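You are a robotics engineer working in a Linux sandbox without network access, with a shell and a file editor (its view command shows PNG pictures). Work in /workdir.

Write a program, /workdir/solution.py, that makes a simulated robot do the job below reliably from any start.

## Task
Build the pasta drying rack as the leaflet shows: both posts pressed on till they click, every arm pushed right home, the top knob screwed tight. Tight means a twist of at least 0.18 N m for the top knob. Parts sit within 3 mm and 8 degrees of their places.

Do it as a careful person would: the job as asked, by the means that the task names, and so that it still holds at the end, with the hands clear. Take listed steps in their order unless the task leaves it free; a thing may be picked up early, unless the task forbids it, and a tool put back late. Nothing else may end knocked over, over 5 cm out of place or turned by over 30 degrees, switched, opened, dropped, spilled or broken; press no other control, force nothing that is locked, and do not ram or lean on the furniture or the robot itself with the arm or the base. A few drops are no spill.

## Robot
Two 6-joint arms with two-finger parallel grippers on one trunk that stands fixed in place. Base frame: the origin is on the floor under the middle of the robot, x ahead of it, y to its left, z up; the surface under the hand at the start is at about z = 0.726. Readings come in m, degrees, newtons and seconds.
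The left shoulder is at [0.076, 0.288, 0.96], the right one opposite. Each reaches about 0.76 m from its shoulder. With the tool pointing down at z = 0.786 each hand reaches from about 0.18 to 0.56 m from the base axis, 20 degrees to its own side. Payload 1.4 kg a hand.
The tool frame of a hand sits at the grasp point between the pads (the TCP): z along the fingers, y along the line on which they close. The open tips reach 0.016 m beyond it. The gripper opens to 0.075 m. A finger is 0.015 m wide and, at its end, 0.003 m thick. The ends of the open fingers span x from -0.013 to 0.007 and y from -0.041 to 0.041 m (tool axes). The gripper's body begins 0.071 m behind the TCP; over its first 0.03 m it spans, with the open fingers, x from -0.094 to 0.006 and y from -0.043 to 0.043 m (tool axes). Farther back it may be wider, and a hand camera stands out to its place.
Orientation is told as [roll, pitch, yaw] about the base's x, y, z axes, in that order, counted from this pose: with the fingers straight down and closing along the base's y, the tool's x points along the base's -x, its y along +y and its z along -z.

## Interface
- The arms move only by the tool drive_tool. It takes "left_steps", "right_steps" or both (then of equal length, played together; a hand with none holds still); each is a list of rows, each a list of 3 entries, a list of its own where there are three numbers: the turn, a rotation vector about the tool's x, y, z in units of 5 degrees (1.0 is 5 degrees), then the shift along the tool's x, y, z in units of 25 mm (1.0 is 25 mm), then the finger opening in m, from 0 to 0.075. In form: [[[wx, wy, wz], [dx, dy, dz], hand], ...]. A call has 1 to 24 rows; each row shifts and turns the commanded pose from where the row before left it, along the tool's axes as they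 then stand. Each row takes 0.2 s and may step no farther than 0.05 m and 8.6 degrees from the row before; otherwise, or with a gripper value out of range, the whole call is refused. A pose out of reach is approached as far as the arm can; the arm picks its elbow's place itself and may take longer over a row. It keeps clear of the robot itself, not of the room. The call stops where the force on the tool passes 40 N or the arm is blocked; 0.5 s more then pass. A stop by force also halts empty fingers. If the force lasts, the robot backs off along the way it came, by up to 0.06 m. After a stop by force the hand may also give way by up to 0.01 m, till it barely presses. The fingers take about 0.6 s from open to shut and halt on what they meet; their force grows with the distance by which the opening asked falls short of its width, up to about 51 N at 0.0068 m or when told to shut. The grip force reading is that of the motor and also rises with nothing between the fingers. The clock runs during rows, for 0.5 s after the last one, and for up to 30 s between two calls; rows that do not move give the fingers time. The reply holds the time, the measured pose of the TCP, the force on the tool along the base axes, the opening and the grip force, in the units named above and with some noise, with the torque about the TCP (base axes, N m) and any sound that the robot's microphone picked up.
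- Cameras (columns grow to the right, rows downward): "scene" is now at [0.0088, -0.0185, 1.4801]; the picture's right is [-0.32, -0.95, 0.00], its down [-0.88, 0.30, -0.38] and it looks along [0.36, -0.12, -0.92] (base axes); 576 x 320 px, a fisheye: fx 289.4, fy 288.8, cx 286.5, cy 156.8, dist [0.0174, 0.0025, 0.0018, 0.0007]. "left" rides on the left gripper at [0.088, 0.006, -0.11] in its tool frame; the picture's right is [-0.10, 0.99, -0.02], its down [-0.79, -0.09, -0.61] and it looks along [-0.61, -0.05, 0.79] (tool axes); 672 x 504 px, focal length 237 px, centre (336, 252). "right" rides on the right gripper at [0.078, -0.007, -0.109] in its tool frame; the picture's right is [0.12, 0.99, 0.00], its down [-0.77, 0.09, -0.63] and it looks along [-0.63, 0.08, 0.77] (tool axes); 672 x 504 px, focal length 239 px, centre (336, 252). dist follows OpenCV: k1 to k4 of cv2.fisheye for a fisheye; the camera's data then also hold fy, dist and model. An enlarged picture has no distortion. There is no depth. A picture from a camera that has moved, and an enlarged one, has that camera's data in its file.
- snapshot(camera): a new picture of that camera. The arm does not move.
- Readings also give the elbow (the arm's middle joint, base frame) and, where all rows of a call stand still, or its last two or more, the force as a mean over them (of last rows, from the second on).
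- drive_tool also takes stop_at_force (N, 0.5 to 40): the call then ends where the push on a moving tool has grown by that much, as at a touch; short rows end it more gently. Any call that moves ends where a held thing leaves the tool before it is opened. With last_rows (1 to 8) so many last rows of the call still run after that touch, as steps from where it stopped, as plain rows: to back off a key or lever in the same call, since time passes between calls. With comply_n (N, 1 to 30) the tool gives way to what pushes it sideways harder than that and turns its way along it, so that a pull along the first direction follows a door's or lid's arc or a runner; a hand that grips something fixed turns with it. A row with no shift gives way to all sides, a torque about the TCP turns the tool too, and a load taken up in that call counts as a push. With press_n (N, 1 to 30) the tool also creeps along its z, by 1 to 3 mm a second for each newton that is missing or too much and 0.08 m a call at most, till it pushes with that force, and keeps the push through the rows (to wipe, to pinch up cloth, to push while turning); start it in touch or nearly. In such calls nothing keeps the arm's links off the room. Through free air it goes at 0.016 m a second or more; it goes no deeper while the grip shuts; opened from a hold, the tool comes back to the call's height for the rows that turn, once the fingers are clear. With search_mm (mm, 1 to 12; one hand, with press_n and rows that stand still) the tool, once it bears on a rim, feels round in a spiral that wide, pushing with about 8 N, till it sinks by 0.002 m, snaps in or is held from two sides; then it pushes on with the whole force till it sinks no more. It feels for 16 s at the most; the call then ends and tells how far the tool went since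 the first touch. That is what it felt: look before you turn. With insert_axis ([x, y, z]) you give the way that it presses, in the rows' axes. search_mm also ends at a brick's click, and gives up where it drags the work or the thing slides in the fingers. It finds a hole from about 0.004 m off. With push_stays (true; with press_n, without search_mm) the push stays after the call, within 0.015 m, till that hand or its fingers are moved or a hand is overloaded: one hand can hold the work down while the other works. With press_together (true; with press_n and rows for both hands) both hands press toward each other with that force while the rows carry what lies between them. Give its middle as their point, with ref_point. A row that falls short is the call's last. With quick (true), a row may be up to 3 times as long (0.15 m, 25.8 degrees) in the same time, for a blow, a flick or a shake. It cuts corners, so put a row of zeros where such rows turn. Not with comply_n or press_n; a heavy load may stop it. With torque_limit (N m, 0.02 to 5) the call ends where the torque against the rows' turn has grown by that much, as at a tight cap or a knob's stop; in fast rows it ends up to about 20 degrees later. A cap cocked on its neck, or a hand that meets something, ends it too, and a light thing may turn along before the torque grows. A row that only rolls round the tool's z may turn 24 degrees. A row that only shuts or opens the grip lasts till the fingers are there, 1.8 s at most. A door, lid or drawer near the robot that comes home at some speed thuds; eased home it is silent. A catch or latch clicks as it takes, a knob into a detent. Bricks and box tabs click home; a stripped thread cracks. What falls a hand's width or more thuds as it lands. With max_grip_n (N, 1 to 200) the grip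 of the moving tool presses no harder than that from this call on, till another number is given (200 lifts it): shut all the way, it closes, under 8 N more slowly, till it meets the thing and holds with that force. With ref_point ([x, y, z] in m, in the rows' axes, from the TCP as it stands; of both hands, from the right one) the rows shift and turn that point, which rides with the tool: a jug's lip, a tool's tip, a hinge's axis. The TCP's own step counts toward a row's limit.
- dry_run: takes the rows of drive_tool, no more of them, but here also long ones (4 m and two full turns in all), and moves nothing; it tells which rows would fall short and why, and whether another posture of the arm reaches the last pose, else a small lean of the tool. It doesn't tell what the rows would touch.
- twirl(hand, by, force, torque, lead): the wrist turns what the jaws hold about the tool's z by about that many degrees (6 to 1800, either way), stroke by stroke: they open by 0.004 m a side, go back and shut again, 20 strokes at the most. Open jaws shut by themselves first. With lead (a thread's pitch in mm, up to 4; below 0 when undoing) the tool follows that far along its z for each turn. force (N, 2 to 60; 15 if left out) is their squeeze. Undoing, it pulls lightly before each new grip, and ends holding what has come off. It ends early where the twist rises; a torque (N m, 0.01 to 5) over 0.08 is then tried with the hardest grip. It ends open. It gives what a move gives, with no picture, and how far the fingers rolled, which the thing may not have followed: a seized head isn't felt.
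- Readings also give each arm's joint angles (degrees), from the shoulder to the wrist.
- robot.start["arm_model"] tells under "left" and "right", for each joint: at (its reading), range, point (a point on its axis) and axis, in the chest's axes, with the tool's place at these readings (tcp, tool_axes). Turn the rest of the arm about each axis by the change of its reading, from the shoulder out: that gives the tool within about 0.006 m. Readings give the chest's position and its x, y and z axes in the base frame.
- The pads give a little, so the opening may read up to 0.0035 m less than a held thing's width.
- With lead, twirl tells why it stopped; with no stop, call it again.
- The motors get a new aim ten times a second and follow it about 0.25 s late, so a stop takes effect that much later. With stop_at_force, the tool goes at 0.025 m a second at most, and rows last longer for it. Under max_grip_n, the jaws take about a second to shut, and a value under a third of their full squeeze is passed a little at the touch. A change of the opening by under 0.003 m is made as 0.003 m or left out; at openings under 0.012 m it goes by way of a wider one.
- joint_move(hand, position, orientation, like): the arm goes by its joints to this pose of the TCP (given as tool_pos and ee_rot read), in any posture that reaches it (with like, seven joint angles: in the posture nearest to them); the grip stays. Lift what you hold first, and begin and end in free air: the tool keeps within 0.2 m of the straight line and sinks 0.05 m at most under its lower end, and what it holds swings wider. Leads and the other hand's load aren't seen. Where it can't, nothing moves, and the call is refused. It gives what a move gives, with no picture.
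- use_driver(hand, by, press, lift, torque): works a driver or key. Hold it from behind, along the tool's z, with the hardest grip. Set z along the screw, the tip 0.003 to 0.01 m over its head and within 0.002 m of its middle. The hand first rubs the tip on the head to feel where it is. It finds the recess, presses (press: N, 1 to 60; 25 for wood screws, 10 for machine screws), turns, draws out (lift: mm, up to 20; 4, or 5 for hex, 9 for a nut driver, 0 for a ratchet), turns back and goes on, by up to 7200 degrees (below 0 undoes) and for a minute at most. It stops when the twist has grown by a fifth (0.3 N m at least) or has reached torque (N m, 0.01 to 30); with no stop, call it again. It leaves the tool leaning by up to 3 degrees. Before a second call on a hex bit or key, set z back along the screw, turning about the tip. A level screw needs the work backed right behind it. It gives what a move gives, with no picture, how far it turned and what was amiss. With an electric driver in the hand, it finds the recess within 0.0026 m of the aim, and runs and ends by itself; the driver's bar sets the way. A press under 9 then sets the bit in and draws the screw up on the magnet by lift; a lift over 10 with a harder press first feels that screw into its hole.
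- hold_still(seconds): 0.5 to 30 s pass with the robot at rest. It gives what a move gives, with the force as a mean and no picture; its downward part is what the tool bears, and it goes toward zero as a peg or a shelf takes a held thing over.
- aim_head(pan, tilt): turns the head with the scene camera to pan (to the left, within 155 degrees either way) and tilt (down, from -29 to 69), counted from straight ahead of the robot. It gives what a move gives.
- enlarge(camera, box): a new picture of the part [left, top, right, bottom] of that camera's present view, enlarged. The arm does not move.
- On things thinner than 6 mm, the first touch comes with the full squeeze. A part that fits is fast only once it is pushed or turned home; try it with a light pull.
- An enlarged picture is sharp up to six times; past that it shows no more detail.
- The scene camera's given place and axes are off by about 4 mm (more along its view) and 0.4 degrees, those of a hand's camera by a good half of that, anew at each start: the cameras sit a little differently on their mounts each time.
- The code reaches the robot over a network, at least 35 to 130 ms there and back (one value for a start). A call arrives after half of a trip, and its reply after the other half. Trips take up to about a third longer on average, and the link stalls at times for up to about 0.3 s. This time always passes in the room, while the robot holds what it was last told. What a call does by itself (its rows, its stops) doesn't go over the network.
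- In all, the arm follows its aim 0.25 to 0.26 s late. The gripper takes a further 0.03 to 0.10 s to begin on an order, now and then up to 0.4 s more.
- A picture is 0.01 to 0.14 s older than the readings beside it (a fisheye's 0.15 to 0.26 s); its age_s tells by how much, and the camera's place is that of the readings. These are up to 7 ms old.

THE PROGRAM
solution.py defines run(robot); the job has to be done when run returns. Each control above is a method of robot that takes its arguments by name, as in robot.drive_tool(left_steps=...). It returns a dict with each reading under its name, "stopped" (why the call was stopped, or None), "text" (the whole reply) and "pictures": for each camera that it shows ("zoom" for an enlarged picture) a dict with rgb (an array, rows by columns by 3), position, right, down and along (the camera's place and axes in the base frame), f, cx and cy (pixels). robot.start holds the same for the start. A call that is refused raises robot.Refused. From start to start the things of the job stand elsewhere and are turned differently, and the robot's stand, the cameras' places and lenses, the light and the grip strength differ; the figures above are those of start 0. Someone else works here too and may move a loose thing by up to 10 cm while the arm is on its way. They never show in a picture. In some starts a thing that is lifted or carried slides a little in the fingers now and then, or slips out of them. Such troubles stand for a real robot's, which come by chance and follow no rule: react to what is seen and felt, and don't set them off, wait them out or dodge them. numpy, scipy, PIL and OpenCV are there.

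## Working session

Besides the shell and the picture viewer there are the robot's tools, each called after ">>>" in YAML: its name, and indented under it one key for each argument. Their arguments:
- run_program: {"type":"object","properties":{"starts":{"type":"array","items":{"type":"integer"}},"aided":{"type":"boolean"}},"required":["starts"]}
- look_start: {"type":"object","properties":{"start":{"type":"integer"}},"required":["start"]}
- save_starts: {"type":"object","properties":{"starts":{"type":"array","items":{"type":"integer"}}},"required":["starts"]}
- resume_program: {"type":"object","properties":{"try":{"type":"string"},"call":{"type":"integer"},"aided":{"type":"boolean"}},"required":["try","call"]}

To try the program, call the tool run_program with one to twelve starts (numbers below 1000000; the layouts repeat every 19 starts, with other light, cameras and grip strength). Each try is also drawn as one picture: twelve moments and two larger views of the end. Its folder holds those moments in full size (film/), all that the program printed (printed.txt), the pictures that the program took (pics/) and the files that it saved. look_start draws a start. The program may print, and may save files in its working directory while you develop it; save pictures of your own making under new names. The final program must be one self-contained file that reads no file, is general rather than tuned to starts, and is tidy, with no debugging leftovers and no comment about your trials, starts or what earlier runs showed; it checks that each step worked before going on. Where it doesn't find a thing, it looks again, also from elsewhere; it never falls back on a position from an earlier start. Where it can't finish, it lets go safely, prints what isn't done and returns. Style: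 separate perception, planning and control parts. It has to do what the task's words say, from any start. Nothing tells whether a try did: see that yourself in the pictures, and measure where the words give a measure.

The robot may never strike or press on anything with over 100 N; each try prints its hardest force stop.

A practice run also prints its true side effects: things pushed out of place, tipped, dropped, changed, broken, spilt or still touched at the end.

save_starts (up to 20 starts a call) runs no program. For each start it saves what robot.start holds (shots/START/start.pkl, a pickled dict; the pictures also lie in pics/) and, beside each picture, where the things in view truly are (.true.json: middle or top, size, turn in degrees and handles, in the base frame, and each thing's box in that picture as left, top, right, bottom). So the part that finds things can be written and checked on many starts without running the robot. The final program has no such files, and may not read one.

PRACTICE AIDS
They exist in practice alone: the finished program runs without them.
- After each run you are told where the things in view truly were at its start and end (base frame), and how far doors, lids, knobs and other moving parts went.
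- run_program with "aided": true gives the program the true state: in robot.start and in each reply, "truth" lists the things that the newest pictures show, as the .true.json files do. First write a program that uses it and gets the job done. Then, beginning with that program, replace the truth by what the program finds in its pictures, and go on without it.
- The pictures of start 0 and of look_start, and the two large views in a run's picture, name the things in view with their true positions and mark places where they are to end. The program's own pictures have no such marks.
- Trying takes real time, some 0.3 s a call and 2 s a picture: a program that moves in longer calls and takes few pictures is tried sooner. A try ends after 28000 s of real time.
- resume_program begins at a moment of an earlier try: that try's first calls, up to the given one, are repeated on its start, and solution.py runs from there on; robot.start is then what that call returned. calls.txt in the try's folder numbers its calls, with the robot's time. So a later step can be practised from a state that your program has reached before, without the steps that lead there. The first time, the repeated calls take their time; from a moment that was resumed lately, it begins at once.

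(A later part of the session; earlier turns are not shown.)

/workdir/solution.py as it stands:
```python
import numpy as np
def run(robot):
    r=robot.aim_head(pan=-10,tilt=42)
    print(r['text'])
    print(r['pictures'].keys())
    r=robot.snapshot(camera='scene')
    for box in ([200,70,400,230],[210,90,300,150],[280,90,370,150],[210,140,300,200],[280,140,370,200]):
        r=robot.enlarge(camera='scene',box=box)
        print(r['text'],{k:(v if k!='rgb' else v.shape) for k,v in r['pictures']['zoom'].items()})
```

View /workdir/view/a.png

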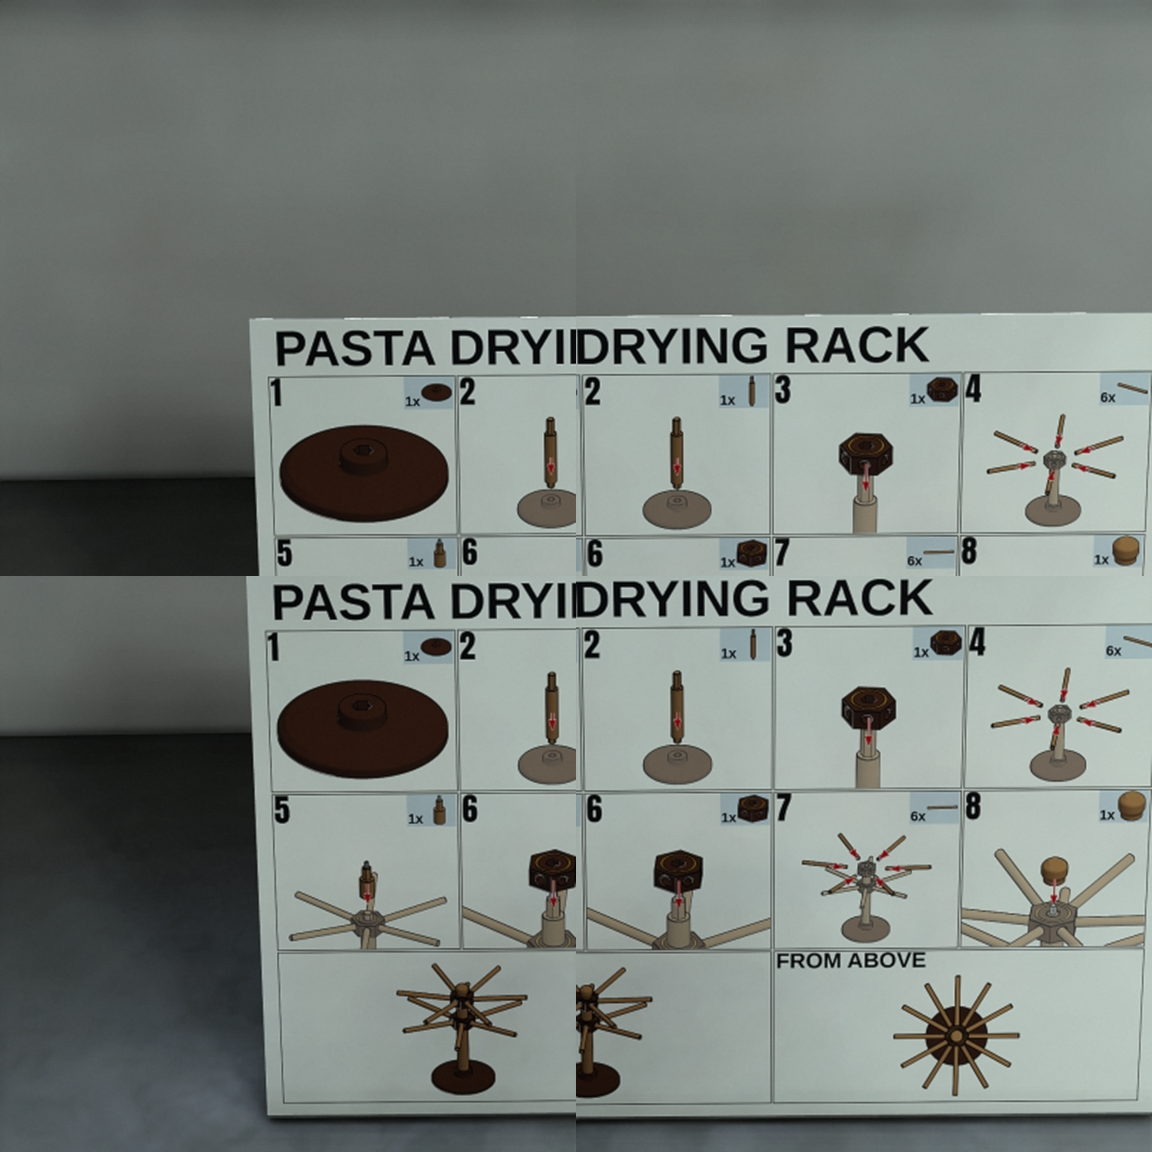

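View /workdir/runs/003_start1/film.png

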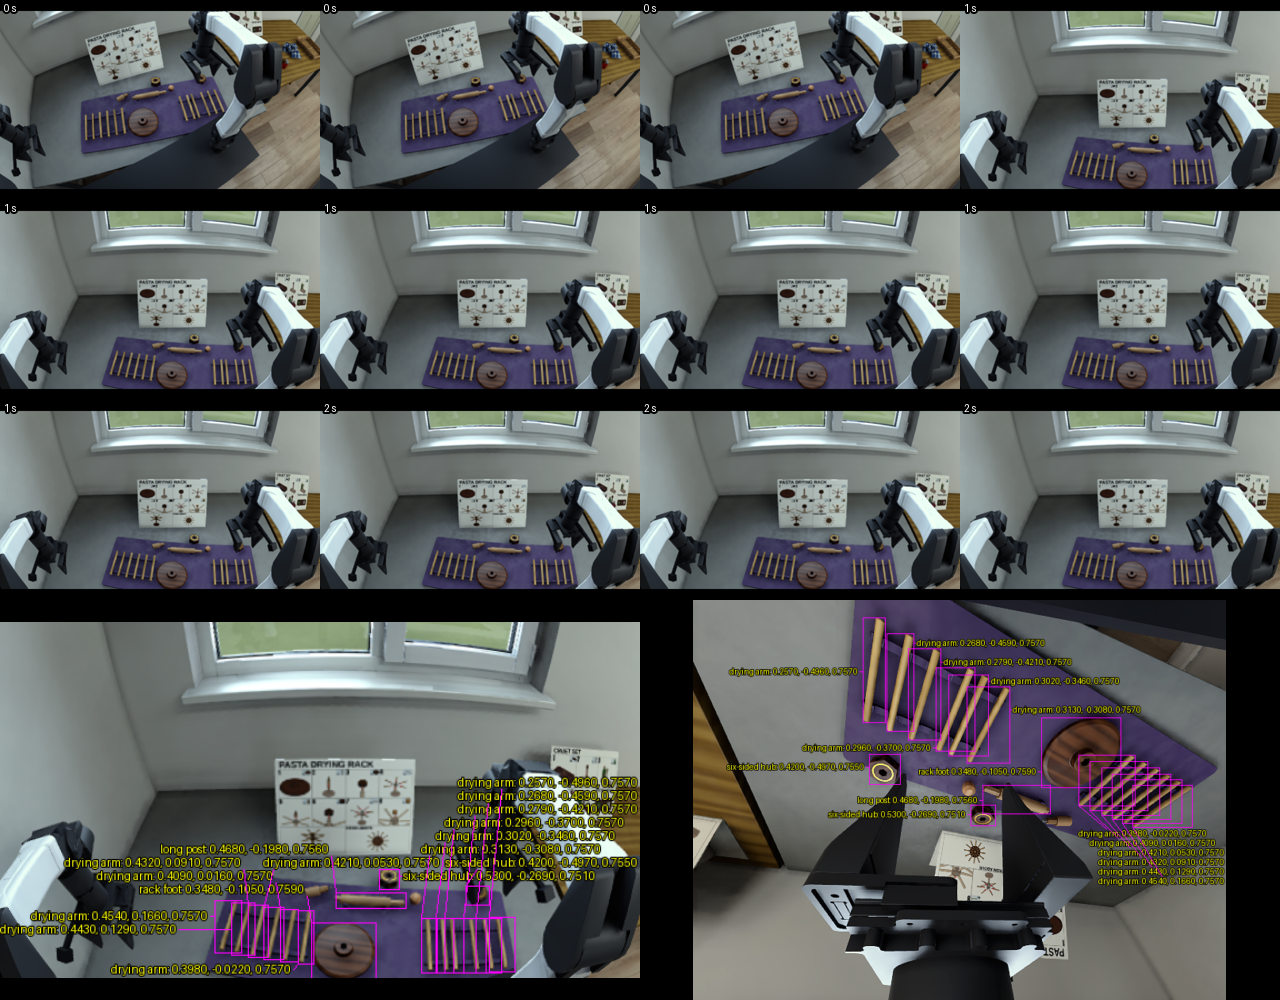

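```bash
cd /workdir; cat > dev/base.py <<'E'
import numpy as np, cv2, time, pickle, os
from scipy.spatial.transform import Rotation as Rot
np.set_printoptions(precision=4,suppress=True,linewidth=160)
DOWN=np.diag([-1.,1.,-1.])
def rv(v): return Rot.from_rotvec(v).as_matrix()
def logR(R): return Rot.from_matrix(R).as_rotvec()
def rpy(e): return Rot.from_euler('xyz',e,degrees=True).as_matrix()@DOWN
def to_rpy(R): return Rot.from_matrix(R@DOWN).as_euler('xyz',degrees=True)
def unit(v): v=np.asarray(v,float); return v/np.linalg.norm(v)
class Kin:
    def __init__(s,m,chest,axes):
        idx=[0,1,3,4,5,6]
        A=np.array(axes).T
        s.q0=np.radians(np.array(m['at'])[idx]); s.lim=np.radians(np.array(m['range'])[idx])
        s.pt=np.array(m['point'])[idx]@A.T+chest; ax=np.array(m['axis'])[idx]@A.T; s.ax=ax/np.linalg.norm(ax,axis=1)[:,None]
        s.p0=A@np.array(m['tcp'])+chest; s.R0=Rot.from_matrix(A@np.array(m['tool_axes']).T).as_matrix()
    def fk(s,q,full=False):
        R=np.eye(3);t=np.zeros(3);P=[];Ax=[]
        for i in range(6):
            P.append(R@s.pt[i]+t);Ax.append(R@s.ax[i])
            Ri=rv(s.ax[i]*(q[i]-s.q0[i])); ti=s.pt[i]-Ri@s.pt[i]
            t=R@ti+t;R=R@Ri
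        p=R@s.p0+t;R=R@s.R0
        return (p,R,np.array(P),np.array(Ax)) if full else (p,R)
class Bot:
    def __init__(s,robot):
        s.r=robot;s.last=robot.start
        s.cmd={h:s.pose(h) for h in('left','right')}
        s.grip={h:s.last[h+'_width'] for h in('left','right')}
    def pose(s,h): return np.array(s.last[h+'_tool_pos']),rpy(s.last[h+'_ee_rot'])
    def rows(s,h,p,R,g=None,step=0.03,ang=7,start=None):
        p0,R0=start or s.cmd[h]
        if g is not None: s.grip[h]=g
        w=logR(R0.T@R);n=max(1,int(np.ceil(max(np.linalg.norm(p-p0)/step,np.degrees(np.linalg.norm(w))/ang))))
        out=[]
        for i in range(n):
            Ri=R0@rv(w*i/n)
            out.append([list(np.degrees(w)/n/5),list(Ri.T@(p-p0)/n/0.025),min(0.075,s.grip[h])])
        return out
    def move(s,h,p,R,g=None,step=0.03,ang=7,meas=True,**kw):
        p=np.array(p,float)
        rows=s.rows(h,p,R,g,step,ang,s.pose(h) if meas else None)
        for i in range(0,len(rows),24):
            s.last=s.r.drive_tool(**{h+'_steps':rows[i:i+24]},**kw)
        s.cmd[h]=(p,R)
        pm,Rm=s.pose(h)
        print(h,'t',s.last['time_s'],'err mm',(pm-p)*1000,'deg',np.degrees(logR(Rm@R.T)),'F',s.last[h+'_force'],s.last['stopped'],list(s.last['pictures']))
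        return s.last
E
cat > dev/t.py <<'E'
def run(robot):
    print(os.getcwd(), os.listdir('.'), [a for a in dir(robot) if not a.startswith('_')])
    b=Bot(robot)
    Z=[[0,0,0],[0,0,0],0.075]
    r=b.move('left',[0.35,0.2,0.9],DOWN); print(r['text'])
    for i in range(4):
        b.last=robot.drive_tool(left_steps=[Z]); print(b.last['left_tool_pos'],b.last['left_ee_rot'],b.last['left_force'])
    for ax in range(3):
      for sg in (1,-1):
        for i in range(8):
            d=[0,0,0];d[ax]=sg*0.04
            b.last=robot.drive_tool(left_steps=[[[0,0,0],d,0.075]]); print(d,b.last['time_s'],b.last['left_tool_pos'],b.last['left_ee_rot'],b.last['left_force'],b.last['left_joint angles'])
    print(robot.dry_run(left_steps=[[[0,0,0],[0,0,-8],0.075],[[0,10,0],[0,0,0],0.075],[[0,0,0],[-20,0,0],0.075]]))
    robot.aim_head(pan=-15,tilt=60)
    robot.snapshot(camera='scene')
    for box in ([240,110,330,200],[300,100,390,190],[240,170,330,260],[330,150,420,240]):
        r=robot.enlarge(camera='scene',box=box)
E
cat dev/base.py dev/t.py > solution.py
```

```text
(no output)
```

>>> run_program:
  starts: [1]
  aided: true

```text
start 1: the program ran to its end; ended at 43 s after 60 calls; force stops 0; side effects: none; picture: runs/004_start1/film.png
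truly, at the start (base frame, m): rack foot middle [0.348, -0.105, 0.759], turned 73.0 degrees; six-sided hub middle [0.53, -0.269, 0.751], turned -111.0 degrees; drying arm middle [0.398, -0.022, 0.757], turned 163.0 degrees; drying arm middle [0.409, 0.016, 0.757], turned 163.0 degrees; drying arm middle [0.421, 0.053, 0.757], turned 163.0 degrees; drying arm middle [0.432, 0.091, 0.757], turned -16.0 degrees; drying arm middle [0.443, 0.129, 0.757], turned 163.0 degrees; drying arm middle [0.454, 0.166, 0.757], turned 163.0 degrees; six-sided hub middle [0.42, -0.497, 0.755], turned -42.0 degrees; drying arm middle [0.313, -0.308, 0.757], turned 163.0 degrees; drying arm middle [0.302, -0.346, 0.757], turned 163.0 degrees; drying arm middle [0.296, -0.37, 0.757], turned 163.0 degrees; drying arm middle [0.279, -0.421, 0.757], turned 163.0 degrees; drying arm middle [0.268, -0.459, 0.757], turned -16.0 degrees; drying arm middle [0.257, -0.496, 0.757], turned 163.0 degrees; long post middle [0.468, -0.198, 0.756], turned -16.0 degrees
truly, at the end (base frame, m): rack foot middle [0.348, -0.105, 0.759], turned 73.0 degrees; six-sided hub middle [0.53, -0.269, 0.751], turned -111.0 degrees; drying arm middle [0.398, -0.022, 0.757], turned 163.0 degrees; drying arm middle [0.409, 0.016, 0.757], turned 163.0 degrees; drying arm middle [0.421, 0.053, 0.757], turned 163.0 degrees; drying arm middle [0.432, 0.091, 0.757], turned -16.0 degrees; drying arm middle [0.443, 0.129, 0.757], turned 163.0 degrees; drying arm middle [0.454, 0.166, 0.757], turned 163.0 degrees; six-sided hub middle [0.42, -0.497, 0.755], turned -42.0 degrees; drying arm middle [0.313, -0.308, 0.757], turned 163.0 degrees; drying arm middle [0.302, -0.346, 0.757], turned 163.0 degrees; drying arm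 middle [0.296, -0.37, 0.757], turned 163.0 degrees; drying arm middle [0.279, -0.421, 0.757], turned 163.0 degrees; drying arm middle [0.268, -0.459, 0.757], turned -16.0 degrees; drying arm middle [0.257, -0.496, 0.757], turned 163.0 degrees; long post middle [0.468, -0.198, 0.756], turned -16.0 degrees
e)', 'left hand would fall short': 'row 1, 2, 3 (row 1: joint 4 at its end (1 is at the shoulder); short by 0.078 m and 0.0 degrees; no clear posture reaches the last pose from here)', 'truth': [{'name': 'rack foot', 'centre': [0.348, -0.105, 0.759], 'size': [0.149, 0.149, 0.032], 'yaw': 73.0, 'tilt': 0, 'foot_top_z': [0.743, 0.775]}, {'name': 'six-sided hub', 'centre': [0.53, -0.269, 0.751], 'size': [0.052, 0.06, 0.024], 'yaw': -111.0, 'tilt': 10, 'foot_top_z': [0.733, 0.769]}, {'name': 'drying arm', 'centre': [0.398, -0.022, 0.757], 'size': [0.14, 0.011, 0.011], 'yaw': 163.0, 'tilt': 0, 'foot_top_z': [0.752, 0.763]}, {'name': 'drying arm', 'centre': [0.409, 0.016, 0.757], 'size': [0.14, 0.011, 0.011], 'yaw': 163.0, 'tilt': 0, 'foot_top_z': [0.752, 0.763]}, {'name': 'drying arm', 'centre': [0.421, 0.053, 0.757], 'size': [0.14, 0.011, 0.011], 'yaw': 163.0, 'tilt': 0, 'foot_top_z': [0.752, 0.763]}, {'name': 'drying arm', 'centre': [0.432, 0.091, 0.757], 'size': [0.14, 0.011, 0.011], 'yaw': -16.0, 'tilt': 0, 'foot_top_z': [0.752, 0.763]}, {'name': 'drying arm', 'centre': [0.443, 0.129, 0.757], 'size': [0.14, 0.011, 0.011], 'yaw': 163.0, 'tilt': 0, 'foot_top_z': [0.752, 0.763]}, {'name': 'drying arm', 'centre': [0.454, 0.166, 0.757], 'size': [0.14, 0.011, 0.011], 'yaw': 163.0, 'tilt': 0, 'foot_top_z': [0.752, 0.763]}, {'name': 'six-sided hub', 'centre': [0.42, -0.497, 0.755], 'size': [0.052, 0.06, 0.024], 'yaw': -42.0, 'tilt': 0, 'foot_top_z': [0.743, 0.767]}, {'name': 'drying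 arm', 'centre': [0.313, -0.308, 0.757], 'size': [0.14, 0.011, 0.011], 'yaw': 163.0, 'tilt': 0, 'foot_top_z': [0.752, 0.763]}, {'name': 'drying arm', 'centre': [0.302, -0.346, 0.757], 'size': [0.14, 0.011, 0.011], 'yaw': 163.0, 'tilt': 0, 'foot_top_z': [0.752, 0.763]}, {'name': 'drying arm', 'centre': [0.296, -0.37, 0.757], 'size': [0.14, 0.011, 0.011], 'yaw': 163.0, 'tilt': 0, 'foot_top_z': [0.752, 0.763]}, {'name': 'drying arm', 'centre': [0.279, -0.421, 0.757], 'size': [0.14, 0.011, 0.011], 'yaw': 163.0, 'tilt': 0, 'foot_top_z': [0.752, 0.763]}, {'name': 'drying arm', 'centre': [0.268, -0.459, 0.757], 'size': [0.14, 0.011, 0.011], 'yaw': -16.0, 'tilt': 0, 'foot_top_z': [0.752, 0.763]}, {'name': 'drying arm', 'centre': [0.257, -0.496, 0.757], 'size': [0.14, 0.011, 0.011], 'yaw': 163.0, 'tilt': 0, 'foot_top_z': [0.752, 0.763]}, {'name': 'long post', 'centre': [0.468, -0.198, 0.756], 'size': [0.026, 0.026, 0.179], 'yaw': -16.0, 'tilt': 90, 'foot_top_z': [0.743, 0.769]}], 'pictures': {}}
```

```bash
ls /workdir/runs/*4_start1/pics
```

```text
000_left.json
000_left.png
000_right.json
000_right.png
000_scene.json
000_scene.png
064_scene.json
064_scene.png
065_zoom.json
065_zoom.png
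066_zoom.json
066_zoom.png
067_zoom.json
067_zoom.png
068_zoom.json
068_zoom.png
```

```bash
cd /workdir; cut -c1-330 runs/004_start1/printed.txt; cat > dev/mz.py <<'E'
import cv2,glob,numpy as np,sys
# usage: mz.py run pattern cols [scale] [from] [to]
run=sorted(glob.glob(f'/workdir/runs/{sys.argv[1]}*'))[-1]
f=sorted(glob.glob(f'{run}/{sys.argv[2]}'),key=lambda s:(len(s.split('/')[-1].split('_')[0]),s));c=int(sys.argv[3]);sc=float(sys.argv[4]) if len(sys.argv)>4 else 1
if len(sys.argv)>5: f=f[int(sys.argv[5]):int(sys.argv[6]) if len(sys.argv)>6 else None]
i=[cv2.resize(cv2.imread(x),None,fx=sc,fy=sc,interpolation=cv2.INTER_AREA) for x in f]
H=max(a.shape[0] for a in i);W=max(a.shape[1] for a in i)
o=np.zeros((H*((len(i)+c-1)//c),W*c,3),np.uint8)
for k,a in enumerate(i):
    cv2.putText(a,f[k].split('/')[-1][:-4],(3,14),0,0.45,(0,255,255),1)
    o[k//c*H:k//c*H+a.shape[0],k%c*W:k%c*W+a.shape[1]]=a
cv2.imwrite('/workdir/view/a.png',o);print(len(f),o.shape)
E
python3 dev/mz.py 004 'pics/*zoom.png' 2
```

```text
/workdir/runs/004_start1 ['.link', 'solution.py', 'printed.txt', 'pics'] ['Refused', 'start']
left t 1.8 err mm [-7.6  3.5  1.3] deg [ 0.5157  1.1934 -1.5052] F [-6.2, 2.1, -1.3] None []
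time_s: 1.8
left_tool_pos: [0.3424, 0.2035, 0.9013]
left_ee_rot: [0.5, 1.2, -1.5]
left_force: [-6.2, 2.1, -1.3]
left_ft_torque: [0.03, 0.02, -0.07]
left_width: 0.075
left_grip_force: 0.0
left_joint angles: [16.7, 18.4, 0.0, 101.4, 61.5, 90.2, 15.3]
left_elbow: [0.159, 0.2701, 1.2101]
right_tool_pos: [0.2853, -0.3696, 0.9991]
right_ee_rot: [0.3, -0.4, 1.0]
right_force: [0.7, -1.1, -0.2]
right_ft_torque: [0.01, 0.01, -0.01]
right_width: 0.075
right_grip_force: 0.0
right_joint angles: [-14.5, 1.0, 0.0, 99.1, 79.5, 89.6, -15.5]
right_elbow: [0.0841, -0.3058, 1.2239]
left joints allow a turn about the tool's z of: [140.0, -100.0]
chest position: [-0.0, 0.0, 0.9601]
chest axes: [[1.0, 0.0, 0.0], [0.0, 1.0, 0.0], [0.0, 0.0, 1.0]]
head pan, tilt: [-29.2, 59.0]
[0.3442, 0.2004, 0.9018] [0.4, 0.7, -0.4] [-5.6, 2.2, -0.7]
[0.3442, 0.2004, 0.9018] [0.4, 0.7, -0.4] [-5.4, 2.0, -1.4]
[0.3442, 0.2004, 0.9018] [0.4, 0.7, -0.4] [-5.6, 3.1, -0.5]
[0.3442, 0.2004, 0.9018] [0.4, 0.7, -0.4] [-5.3, 1.7, -1.3]
[0.04, 0, 0] 5.6 [0.3442, 0.2004, 0.9018] [0.4, 0.7, -0.4] [-4.2, 2.5, -0.4] [17.0, 18.5, 0.0, 101.2, 61.1, 90.2, 16.6]
[0.04, 0, 0] 6.3 [0.3451, 0.2005, 0.9015] [0.3, 0.4, -0.4] [-2.1, -0.1, 0.7] [17.0, 18.4, 0.0, 101.2, 60.9, 90.2, 16.6]
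[0.04, 0, 0] 7.1 [0.3456, 0.2003, 0.9014] [0.3, 0.3, -0.4] [-0.5, 0.4, -0.2] [17.0, 18.4, 0.0, 101.2, 60.7, 90.2, 16.6]
[0.04, 0, 0] 7.9 [0.3455, 0.2003, 0.9015] [0.3, 0.3, -0.4] [1.7, -0.1, 0.5] [17.0, 18.4, 0.0, 101.2, 60.7, 90.2, 16.6]
[0.04, 0, 0] 8.6 [0.346, 0.2007, 0.9015] [0.3, 0.3, -0.3] [1.8, 0.1, 1.0] [16.9, 18.4, 0.0, 101.2, 60.7, 90.2, 16.6]
[0.04, 0, 0] 9.4 [0.346, 0.2006, 0.9015] [0.3, 0.2, -0.3] [2.8, 0.4, 1.5] [16.9, 18.4, 0.0, 101.2, 60.7, 90.2, 16.6]
[0.04, 0, 0] 10.2 [0.345, 0.2004, 0.9005] [0.3, 0.3, -0.4] [3.3, -1.8, 1.5] [17.0, 18.4, 0.0, 101.4, 60.6, 90.2, 16.6]
[0.04, 0, 0] 10.9 [0.3438, 0.2007, 0.8995] [0.3, 0.5, -0.4] [4.3, -0.7, 0.9] [17.0, 18.4, 0.0, 101.8, 60.4, 90.2, 16.6]
[-0.04, 0, 0] 11.7 [0.3439, 0.2006, 0.8993] [0.3, 0.5, -0.3] [2.2, -0.2, -0.1] [17.0, 18.4, 0.0, 101.8, 60.3, 90.2, 16.6]
[-0.04, 0, 0] 12.4 [0.3439, 0.2006, 0.8993] [0.3, 0.5, -0.3] [2.4, -0.4, -0.4] [17.0, 18.4, 0.0, 101.8, 60.4, 90.2, 16.6]
[-0.04, 0, 0] 13.2 [0.3441, 0.2009, 0.8992] [0.3, 0.5, -0.3] [1.5, -0.9, 0.5] [16.9, 18.4, 0.0, 101.8, 60.3, 90.2, 16.6]
[-0.04, 0, 0] 13.9 [0.344, 0.2007, 0.8992] [0.3, 0.5, -0.3] [0.7, -0.6, 0.1] [17.0, 18.4, 0.0, 101.8, 60.3, 90.2, 16.6]
[-0.04, 0, 0] 14.7 [0.344, 0.2009, 0.8992] [0.3, 0.5, -0.3] [-1.1, 1.5, -1.3] [16.9, 18.4, 0.0, 101.8, 60.4, 90.2, 16.6]
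[-0.04, 0, 0] 15.5 [0.344, 0.2009, 0.8992] [0.3, 0.5, -0.3] [-3.2, 0.9, -1.1] [16.9, 18.4, 0.0, 101.8, 60.4, 90.2, 16.6]
[-0.04, 0, 0] 16.2 [0.3444, 0.201, 0.8994] [0.3, 0.5, -0.3] [-5.1, 1.6, -1.3] [16.9, 18.4, 0.0, 101.7, 60.4, 90.2, 16.6]
[-0.04, 0, 0] 17.0 [0.3455, 0.2009, 0.8999] [0.3, 0.3, -0.2] [-5.8, 2.2, -2.0] [16.9, 18.5, 0.0, 101.5, 60.4, 90.2, 16.6]
[0, 0.04, 0] 17.8 [0.3464, 0.2012, 0.9001] [0.3, 0.2, -0.1] [-6.0, 2.1, -0.3] [16.7, 18.5, 0.0, 101.4, 60.4, 90.2, 16.6]
[0, 0.04, 0] 18.5 [0.3465, 0.2015, 0.9001] [0.3, 0.2, -0.1] [-5.2, 1.6, -0.9] [16.7, 18.5, 0.0, 101.4, 60.4, 90.2, 16.6]
[0, 0.04, 0] 19.3 [0.3465, 0.2015, 0.9001] [0.3, 0.2, -0.1] [-5.5, -0.2, -0.9] [16.7, 18.5, 0.0, 101.4, 60.4, 90.2, 16.6]
[0, 0.04, 0] 20.0 [0.3467, 0.2027, 0.9004] [0.3, 0.2, 0.1] [-3.5, -0.5, -0.8] [16.5, 18.4, 0.0, 101.4, 60.4, 90.2, 16.6]
[0, 0.04, 0] 20.8 [0.347, 0.2035, 0.9004] [0.3, 0.2, 0.2] [-2.3, 0.4, -0.3] [16.3, 18.4, 0.0, 101.4, 60.4, 90.2, 16.5]
[0, 0.04, 0] 21.6 [0.3472, 0.204, 0.9003] [0.3, 0.2, 0.2] [-2.5, -0.4, -0.7] [16.2, 18.4, 0.0, 101.4, 60.4, 90.2, 16.4]
[0, 0.04, 0] 22.3 [0.3474, 0.2043, 0.9003] [0.3, 0.2, 0.2] [-1.2, -0.1, -0.4] [16.2, 18.4, 0.0, 101.4, 60.4, 90.2, 16.3]
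[0, 0.04, 0] 23.1 [0.3479, 0.2062, 0.9002] [0.3, 0.2, 0.2] [-1.3, -1.0, -0.6] [15.9, 18.4, 0.0, 101.4, 60.4, 90.2, 16.1]
[0, -0.04, 0] 23.8 [0.3479, 0.2062, 0.9002] [0.3, 0.2, 0.2] [-0.8, 0.1, 0.3] [15.9, 18.4, 0.0, 101.4, 60.3, 90.2, 16.1]
[0, -0.04, 0] 24.6 [0.3478, 0.2061, 0.9002] [0.3, 0.2, 0.2] [-2.6, 0.1, 0.0] [15.9, 18.4, 0.0, 101.4, 60.4, 90.2, 16.1]
[0, -0.04, 0] 25.4 [0.3479, 0.2055, 0.9004] [0.3, 0.2, 0.1] [-1.2, -0.3, -0.1] [16.0, 18.4, 0.0, 101.4, 60.4, 90.2, 16.1]
[0, -0.04, 0] 26.1 [0.3475, 0.2048, 0.9003] [0.3, 0.2, 0.0] [-0.8, 0.1, 0.8] [16.1, 18.4, 0.0, 101.4, 60.4, 90.2, 16.1]
[0, -0.04, 0] 26.9 [0.3474, 0.2047, 0.9003] [0.3, 0.2, 0.0] [-1.5, 0.7, -0.2] [16.1, 18.4, 0.0, 101.4, 60.4, 90.2, 16.1]
[0, -0.04, 0] 27.6 [0.3474, 0.2045, 0.9003] [0.3, 0.2, 0.0] [-2.2, 1.5, -0.5] [16.2, 18.4, 0.0, 101.4, 60.4, 90.2, 16.1]
[0, -0.04, 0] 28.4 [0.3473, 0.2043, 0.9003] [0.2, 0.2, -0.1] [-3.3, 1.7, 0.4] [16.2, 18.4, 0.0, 101.4, 60.4, 90.2, 16.2]
[0, -0.04, 0] 29.2 [0.3471, 0.2038, 0.9002] [0.3, 0.2, -0.2] [-4.4, 2.1, -1.3] [16.3, 18.5, 0.0, 101.4, 60.4, 90.2, 16.2]
[0, 0, 0.04] 29.9 [0.3471, 0.2035, 0.9002] [0.3, 0.2, -0.2] [-4.9, 1.8, -0.7] [16.3, 18.5, 0.0, 101.4, 60.4, 90.2, 16.2]
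[0, 0, 0.04] 30.7 [0.3471, 0.2033, 0.9002] [0.2, 0.2, -0.2] [-2.9, 1.1, -0.3] [16.4, 18.5, 0.0, 101.4, 60.3, 90.2, 16.2]
[0, 0, 0.04] 31.5 [0.3472, 0.2033, 0.9002] [0.2, 0.2, -0.2] [-1.9, 1.6, -0.7] [16.4, 18.5, 0.0, 101.4, 60.3, 90.2, 16.2]
[0, 0, 0.04] 32.2 [0.348, 0.2033, 0.9] [0.2, 0.0, -0.2] [-3.0, 1.4, -0.1] [16.4, 18.5, 0.0, 101.4, 60.1, 90.2, 16.2]
[0, 0, 0.04] 33.0 [0.3485, 0.2017, 0.8998] [0.1, -0.3, -0.2] [-2.1, 1.7, 0.7] [16.6, 18.5, 0.0, 101.4, 59.9, 90.2, 16.3]
[0, 0, 0.04] 33.8 [0.3488, 0.2015, 0.8997] [0.1, -0.3, -0.2] [-1.7, 1.1, 1.4] [16.6, 18.5, 0.0, 101.4, 59.8, 90.2, 16.3]
[0, 0, 0.04] 34.5 [0.3503, 0.2014, 0.8996] [0.0, -0.7, -0.2] [-1.2, 0.5, 2.2] [16.5, 18.5, 0.0, 101.5, 59.4, 90.2, 16.3]
[0, 0, 0.04] 35.3 [0.3505, 0.2011, 0.8988] [0.0, -0.7, -0.2] [-1.7, 0.8, 1.5] [16.6, 18.6, 0.0, 101.5, 59.3, 90.2, 16.3]
[0, 0, -0.04] 36.0 [0.3504, 0.2011, 0.8987] [0.0, -0.6, -0.2] [-2.1, 1.0, 1.2] [16.6, 18.6, 0.0, 101.4, 59.4, 90.2, 16.3]
[0, 0, -0.04] 36.8 [0.3504, 0.2011, 0.8988] [0.0, -0.6, -0.2] [-1.2, 1.3, 0.7] [16.6, 18.6, 0.0, 101.4, 59.4, 90.2, 16.3]
[0, 0, -0.04] 37.5 [0.3504, 0.2011, 0.8988] [0.0, -0.6, -0.2] [-2.0, 1.4, 0.8] [16.6, 18.6, 0.0, 101.4, 59.4, 90.2, 16.3]
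[0, 0, -0.04] 38.3 [0.3503, 0.2011, 0.8988] [0.0, -0.6, -0.2] [-2.0, 1.0, 0.2] [16.6, 18.6, 0.0, 101.4, 59.4, 90.2, 16.3]
[0, 0, -0.04] 39.1 [0.3502, 0.2012, 0.8989] [0.0, -0.6, -0.2] [-2.7, 1.7, 0.0] [16.6, 18.6, 0.0, 101.4, 59.4, 90.2, 16.3]
[0, 0, -0.04] 39.8 [0.35, 0.2012, 0.899] [0.0, -0.5, -0.2] [-2.9, 0.3, -1.0] [16.6, 18.6, 0.0, 101.4, 59.5, 90.2, 16.3]
[0, 0, -0.04] 40.6 [0.3495, 0.202, 0.899] [0.1, -0.3, -0.2] [-3.6, 1.1, -0.9] [16.5, 18.6, 0.0, 101.4, 59.7, 90.2, 16.3]
[0, 0, -0.04] 41.4 [0.3485, 0.2021, 0.8995] [0.2, -0.1, -0.2] [-3.3, 1.4, -1.8] [16.5, 18.6, 0.0, 101.4, 59.9, 90.2, 16.3]
{'stopped': None, 'text': 'left hand would fall short: row 1, 2, 3 (row 1: joint 4 at its end (1 is at the shoulder); short by 0.078 m and 0.0 degrees; no clear posture reaches the last pose from here)', 'left hand would fall short': 'row 1, 2, 3 (row 1: joint 4 at its end (1 is at the shoulder); short by 0.078 m and 0.0 degrees
4 (1152, 1152, 3)
```

View /workdir/view/a.png

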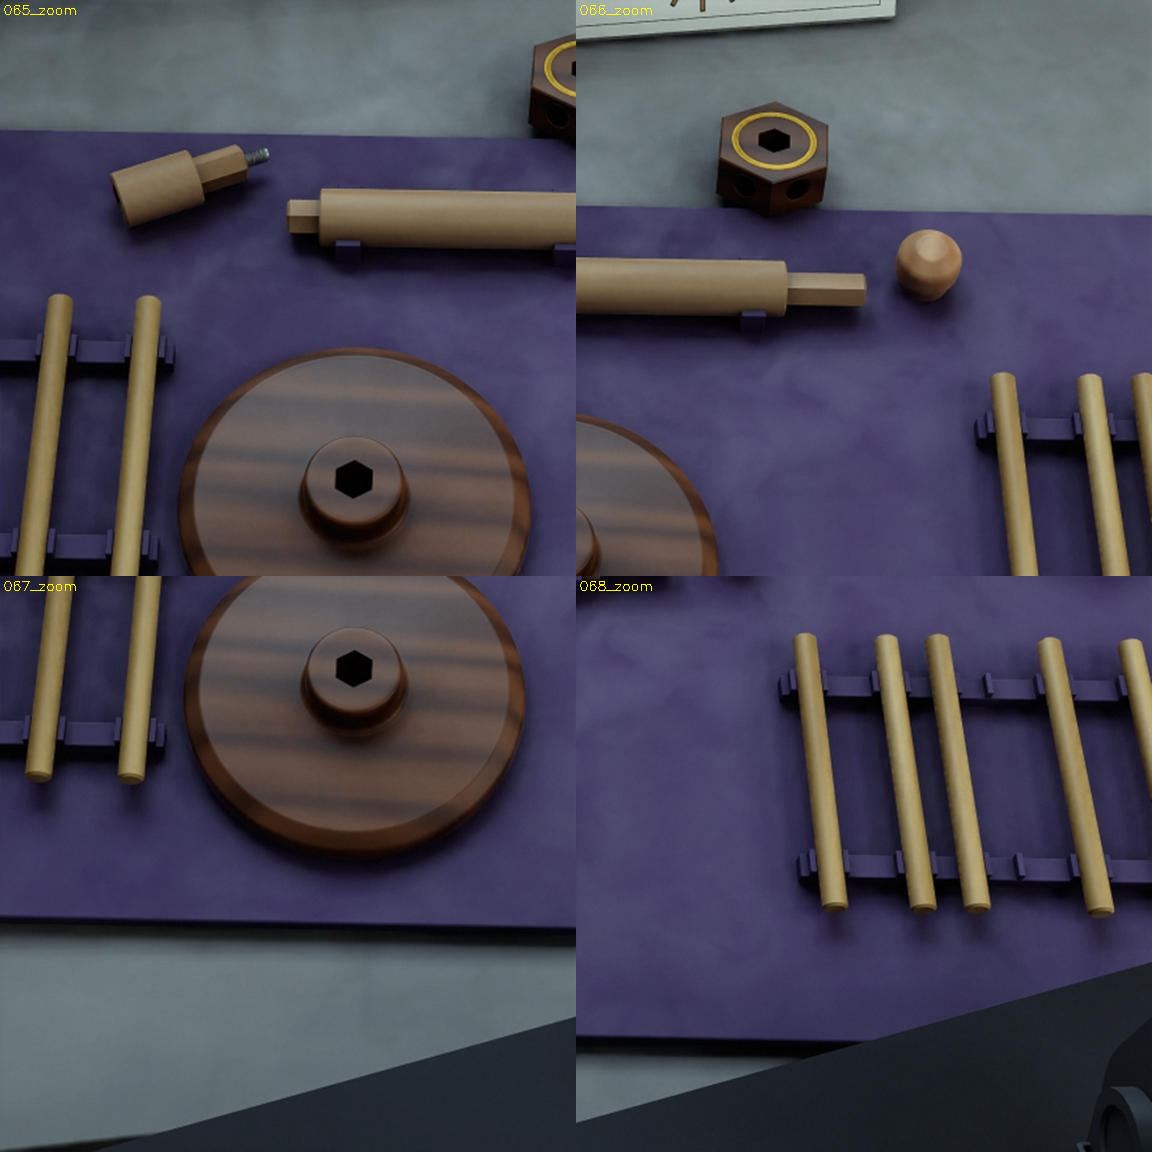

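```bash
cd /workdir; cat >> dev/base.py <<'E'
def proj(c,P):
    P=np.atleast_2d(P)-c['position'];x,y,z=P@c['right'],P@c['down'],P@c['along']
    if c.get('model')=='fisheye':
        r=np.hypot(x,y);th=np.arctan2(r,z);k=c['dist'];td=th*(1+k[0]*th**2+k[1]*th**4+k[2]*th**6+k[3]*th**8)
        return np.c_[c['cx']+c['f']*td*x/r,c['cy']+c['fy']*td*y/r]
    return np.c_[c['cx']+c['f']*x/z,c['cy']+c['f']*y/z]
def zoom(robot,name,c,P,half):
    u,v=proj(c,np.array(P))[0];H,W=c['rgb'].shape[:2]
    u=np.clip(u,half,W-half);v=np.clip(v,half,H-half)
    return robot.enlarge(camera=name,box=[int(u-half),int(v-half),int(u+half),int(v+half)])['pictures']['zoom']
E
cat > dev/t.py <<'E'
def run(robot):
    b=Bot(robot)
    h='right'
    def snap(): return robot.snapshot(camera=h)['pictures'][h]
    b.move(h,[0.40,-0.22,0.93],rpy([0,-20,0]))
    b.move(h,[0.50,-0.26,0.81],rpy([0,-40,-10]))
    c=snap();zoom(robot,h,c,[0.53,-0.269,0.751],80)
    b.move(h,[0.45,-0.29,0.81],rpy([0,-50,0]))
    c=snap();zoom(robot,h,c,[0.44,-0.31,0.755],80)
    b.move(h,[0.45,-0.1,0.85],rpy([0,-20,20]))
    b.move(h,[0.51,-0.08,0.80],rpy([0,0,20]))
    c=snap();zoom(robot,h,c,[0.53,-0.08,0.755],90)
    b.move(h,[0.45,-0.1,0.85],rpy([0,-20,20]))
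    b.move(h,[0.54,-0.17,0.95],rpy([0,-40,-15]))
    c=snap()
    for u in (160,290,420):
        for v in (130,250): robot.enlarge(camera=h,box=[u-20,v-20,u+130,v+130])
    b.move(h,[0.3,-0.35,0.95],rpy([0,0,0]))
    h='left'
    b.move(h,[0.5,0.1,0.9],rpy([0,-40,-70]))
    b.move(h,[0.52,-0.03,0.80],rpy([0,-60,-85]))
    c=snap();zoom(robot,h,c,[0.53,-0.08,0.755],80)
E
cat dev/base.py dev/t.py > solution.py
```

```text
(no output)
```

>>> run_program:
  starts: [1]

```text
start 1: the program ran to its end; ended at 20 s after 25 calls; force stops 0; side effects: none; picture: runs/005_start1/film.png
truly, at the start (base frame, m): rack foot middle [0.348, -0.105, 0.759], turned 73.0 degrees; six-sided hub middle [0.53, -0.269, 0.751], turned -111.0 degrees; drying arm middle [0.398, -0.022, 0.757], turned 163.0 degrees; drying arm middle [0.409, 0.016, 0.757], turned 163.0 degrees; drying arm middle [0.421, 0.053, 0.757], turned 163.0 degrees; drying arm middle [0.432, 0.091, 0.757], turned -16.0 degrees; drying arm middle [0.443, 0.129, 0.757], turned 163.0 degrees; drying arm middle [0.454, 0.166, 0.757], turned 163.0 degrees; six-sided hub middle [0.42, -0.497, 0.755], turned -42.0 degrees; drying arm middle [0.313, -0.308, 0.757], turned 163.0 degrees; drying arm middle [0.302, -0.346, 0.757], turned 163.0 degrees; drying arm middle [0.296, -0.37, 0.757], turned 163.0 degrees; drying arm middle [0.279, -0.421, 0.757], turned 163.0 degrees; drying arm middle [0.268, -0.459, 0.757], turned -16.0 degrees; drying arm middle [0.257, -0.496, 0.757], turned 163.0 degrees; long post middle [0.468, -0.198, 0.756], turned -16.0 degrees
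truly, at the end (base frame, m): rack foot middle [0.348, -0.105, 0.759], turned 73.0 degrees; six-sided hub middle [0.53, -0.269, 0.751], turned -111.0 degrees; drying arm middle [0.398, -0.022, 0.757], turned 163.0 degrees; drying arm middle [0.409, 0.016, 0.757], turned 163.0 degrees; drying arm middle [0.421, 0.053, 0.757], turned 163.0 degrees; drying arm middle [0.432, 0.091, 0.757], turned -16.0 degrees; drying arm middle [0.443, 0.129, 0.757], turned 163.0 degrees; drying arm middle [0.454, 0.166, 0.757], turned 163.0 degrees; six-sided hub middle [0.42, -0.497, 0.755], turned -42.0 degrees; drying arm middle [0.313, -0.308, 0.757], turned 163.0 degrees; drying arm middle [0.302, -0.346, 0.757], turned 163.0 degrees; drying arm middle [0.296, -0.37, 0.757], turned 163.0 degrees; drying arm middle [0.279, -0.421, 0.757], turned 163.0 degrees; drying arm middle [0.268, -0.459, 0.757], turned -16.0 degrees; drying arm middle [0.257, -0.496, 0.757], turned 163.0 degrees; long post middle [0.468, -0.198, 0.756], turned -16.0 degrees
right t 2.0 err mm [-6.6 -3.6  3.6] deg [0.2652 1.6031 1.3986] F [-1.1, -1.9, 0.0] None []
right t 3.7 err mm [1.7 4.6 4. ] deg [-0.2006  0.6438  0.0445] F [0.5, 0.7, 2.7] None []
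right t 5.0 err mm [ -4.5  -3.6 -24.2] deg [-0.0598  2.5031 -3.4499] F [4.0, 1.6, -3.3] None []
right t 7.3 err mm [ 2.2 -3.7 22.7] deg [ 0.3891 -6.7288  2.2898] F [-6.0, -3.0, -0.3] None []
right t 8.7 err mm [2.5 7.  1.5] deg [ 1.5665 -5.0721  0.7856] F [-4.0, -2.3, -0.3] None []
right t 10.3 err mm [-17.  -10.2  -1.3] deg [-2.1004  6.6837 -0.3142] F [7.1, 2.6, 0.7] None []
right t 12.2 err mm [-11.    8.7 -11.4] deg [-0.063   1.3549  1.8829] F [0.7, 1.3, -3.0] None []
right t 15.2 err mm [12.8  3.1  0.1] deg [-0.0746 -5.0015 -3.9931] F [4.4, 0.2, 1.0] None []
left t 18.2 err mm [-7.6  7.3 -2.5] deg [1.5818 1.7118 2.2823] F [-7.1, 1.6, -1.0] None []
left t 20.1 err mm [ 1.6 -1.5  3. ] deg [ 1.0476 -0.6943 -1.2074] F [-8.0, 3.3, 0.8] None []
```

```bash
cd /workdir; python3 dev/mz.py 005 'pics/0*[1-9]*_*.png' 4 0.7
```

```text
15 (1412, 1880, 3)
```

View /workdir/view/a.png

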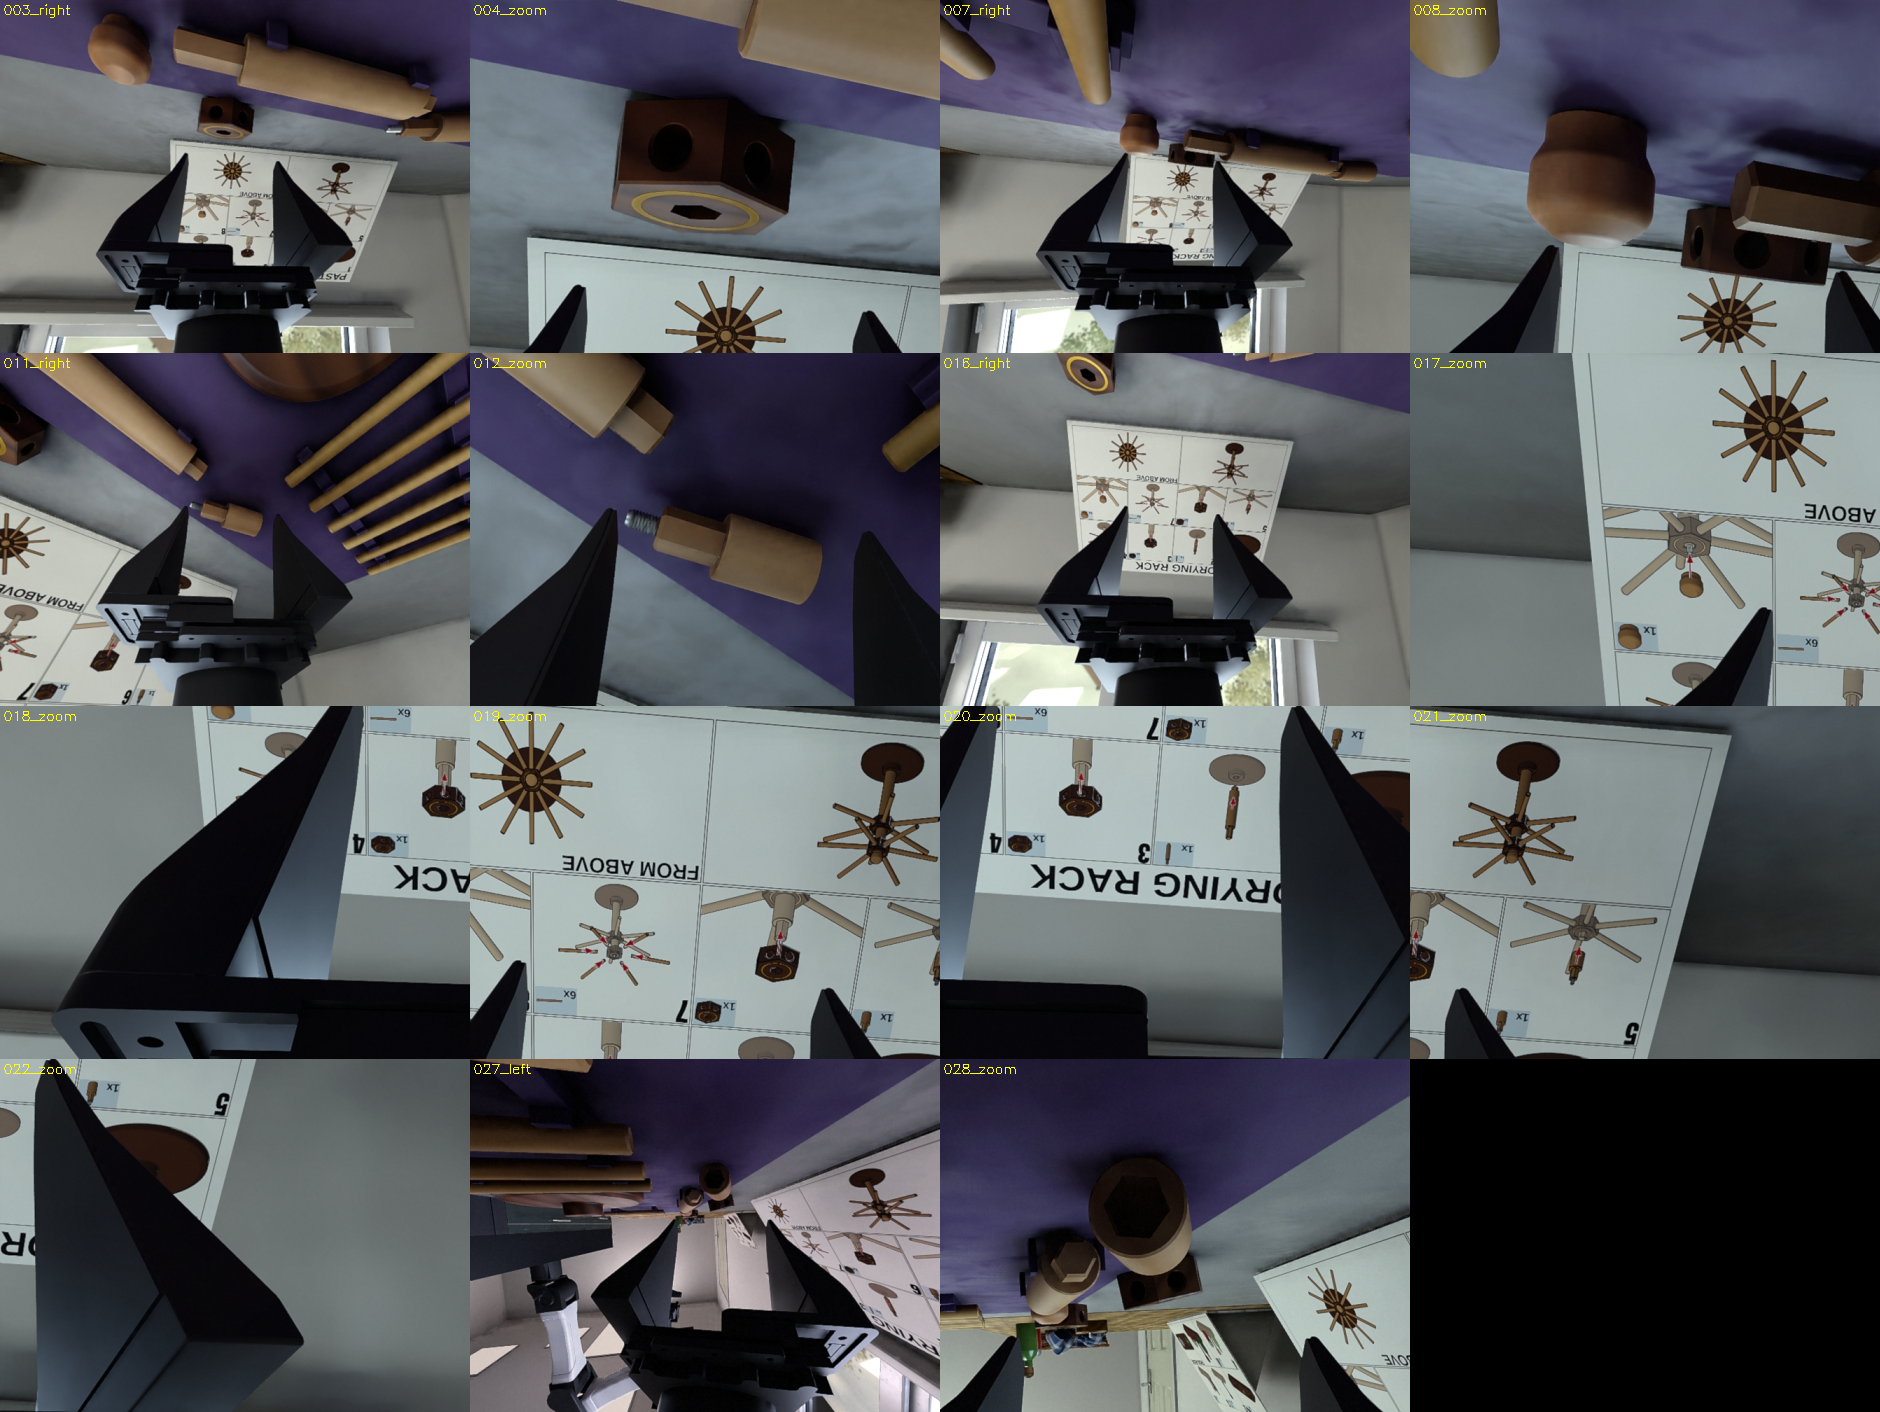

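```bash
cd /workdir; python3 -c "
import cv2,numpy as np
r=lambda n:cv2.convertScaleAbs(cv2.rotate(cv2.imread(f'runs/005_start1/pics/{n}_zoom.png'),cv2.ROTATE_180))
g=lambda a:(255*(a/255.)**0.55).astype(np.uint8)
cv2.imwrite('view/a.png',np.vstack([np.hstack([g(r('004')),g(r('012'))]),np.hstack([r('017'),r('019')]),np.hstack([g(r('028')),r('021')])]))
"
```

```text
(no output)
```

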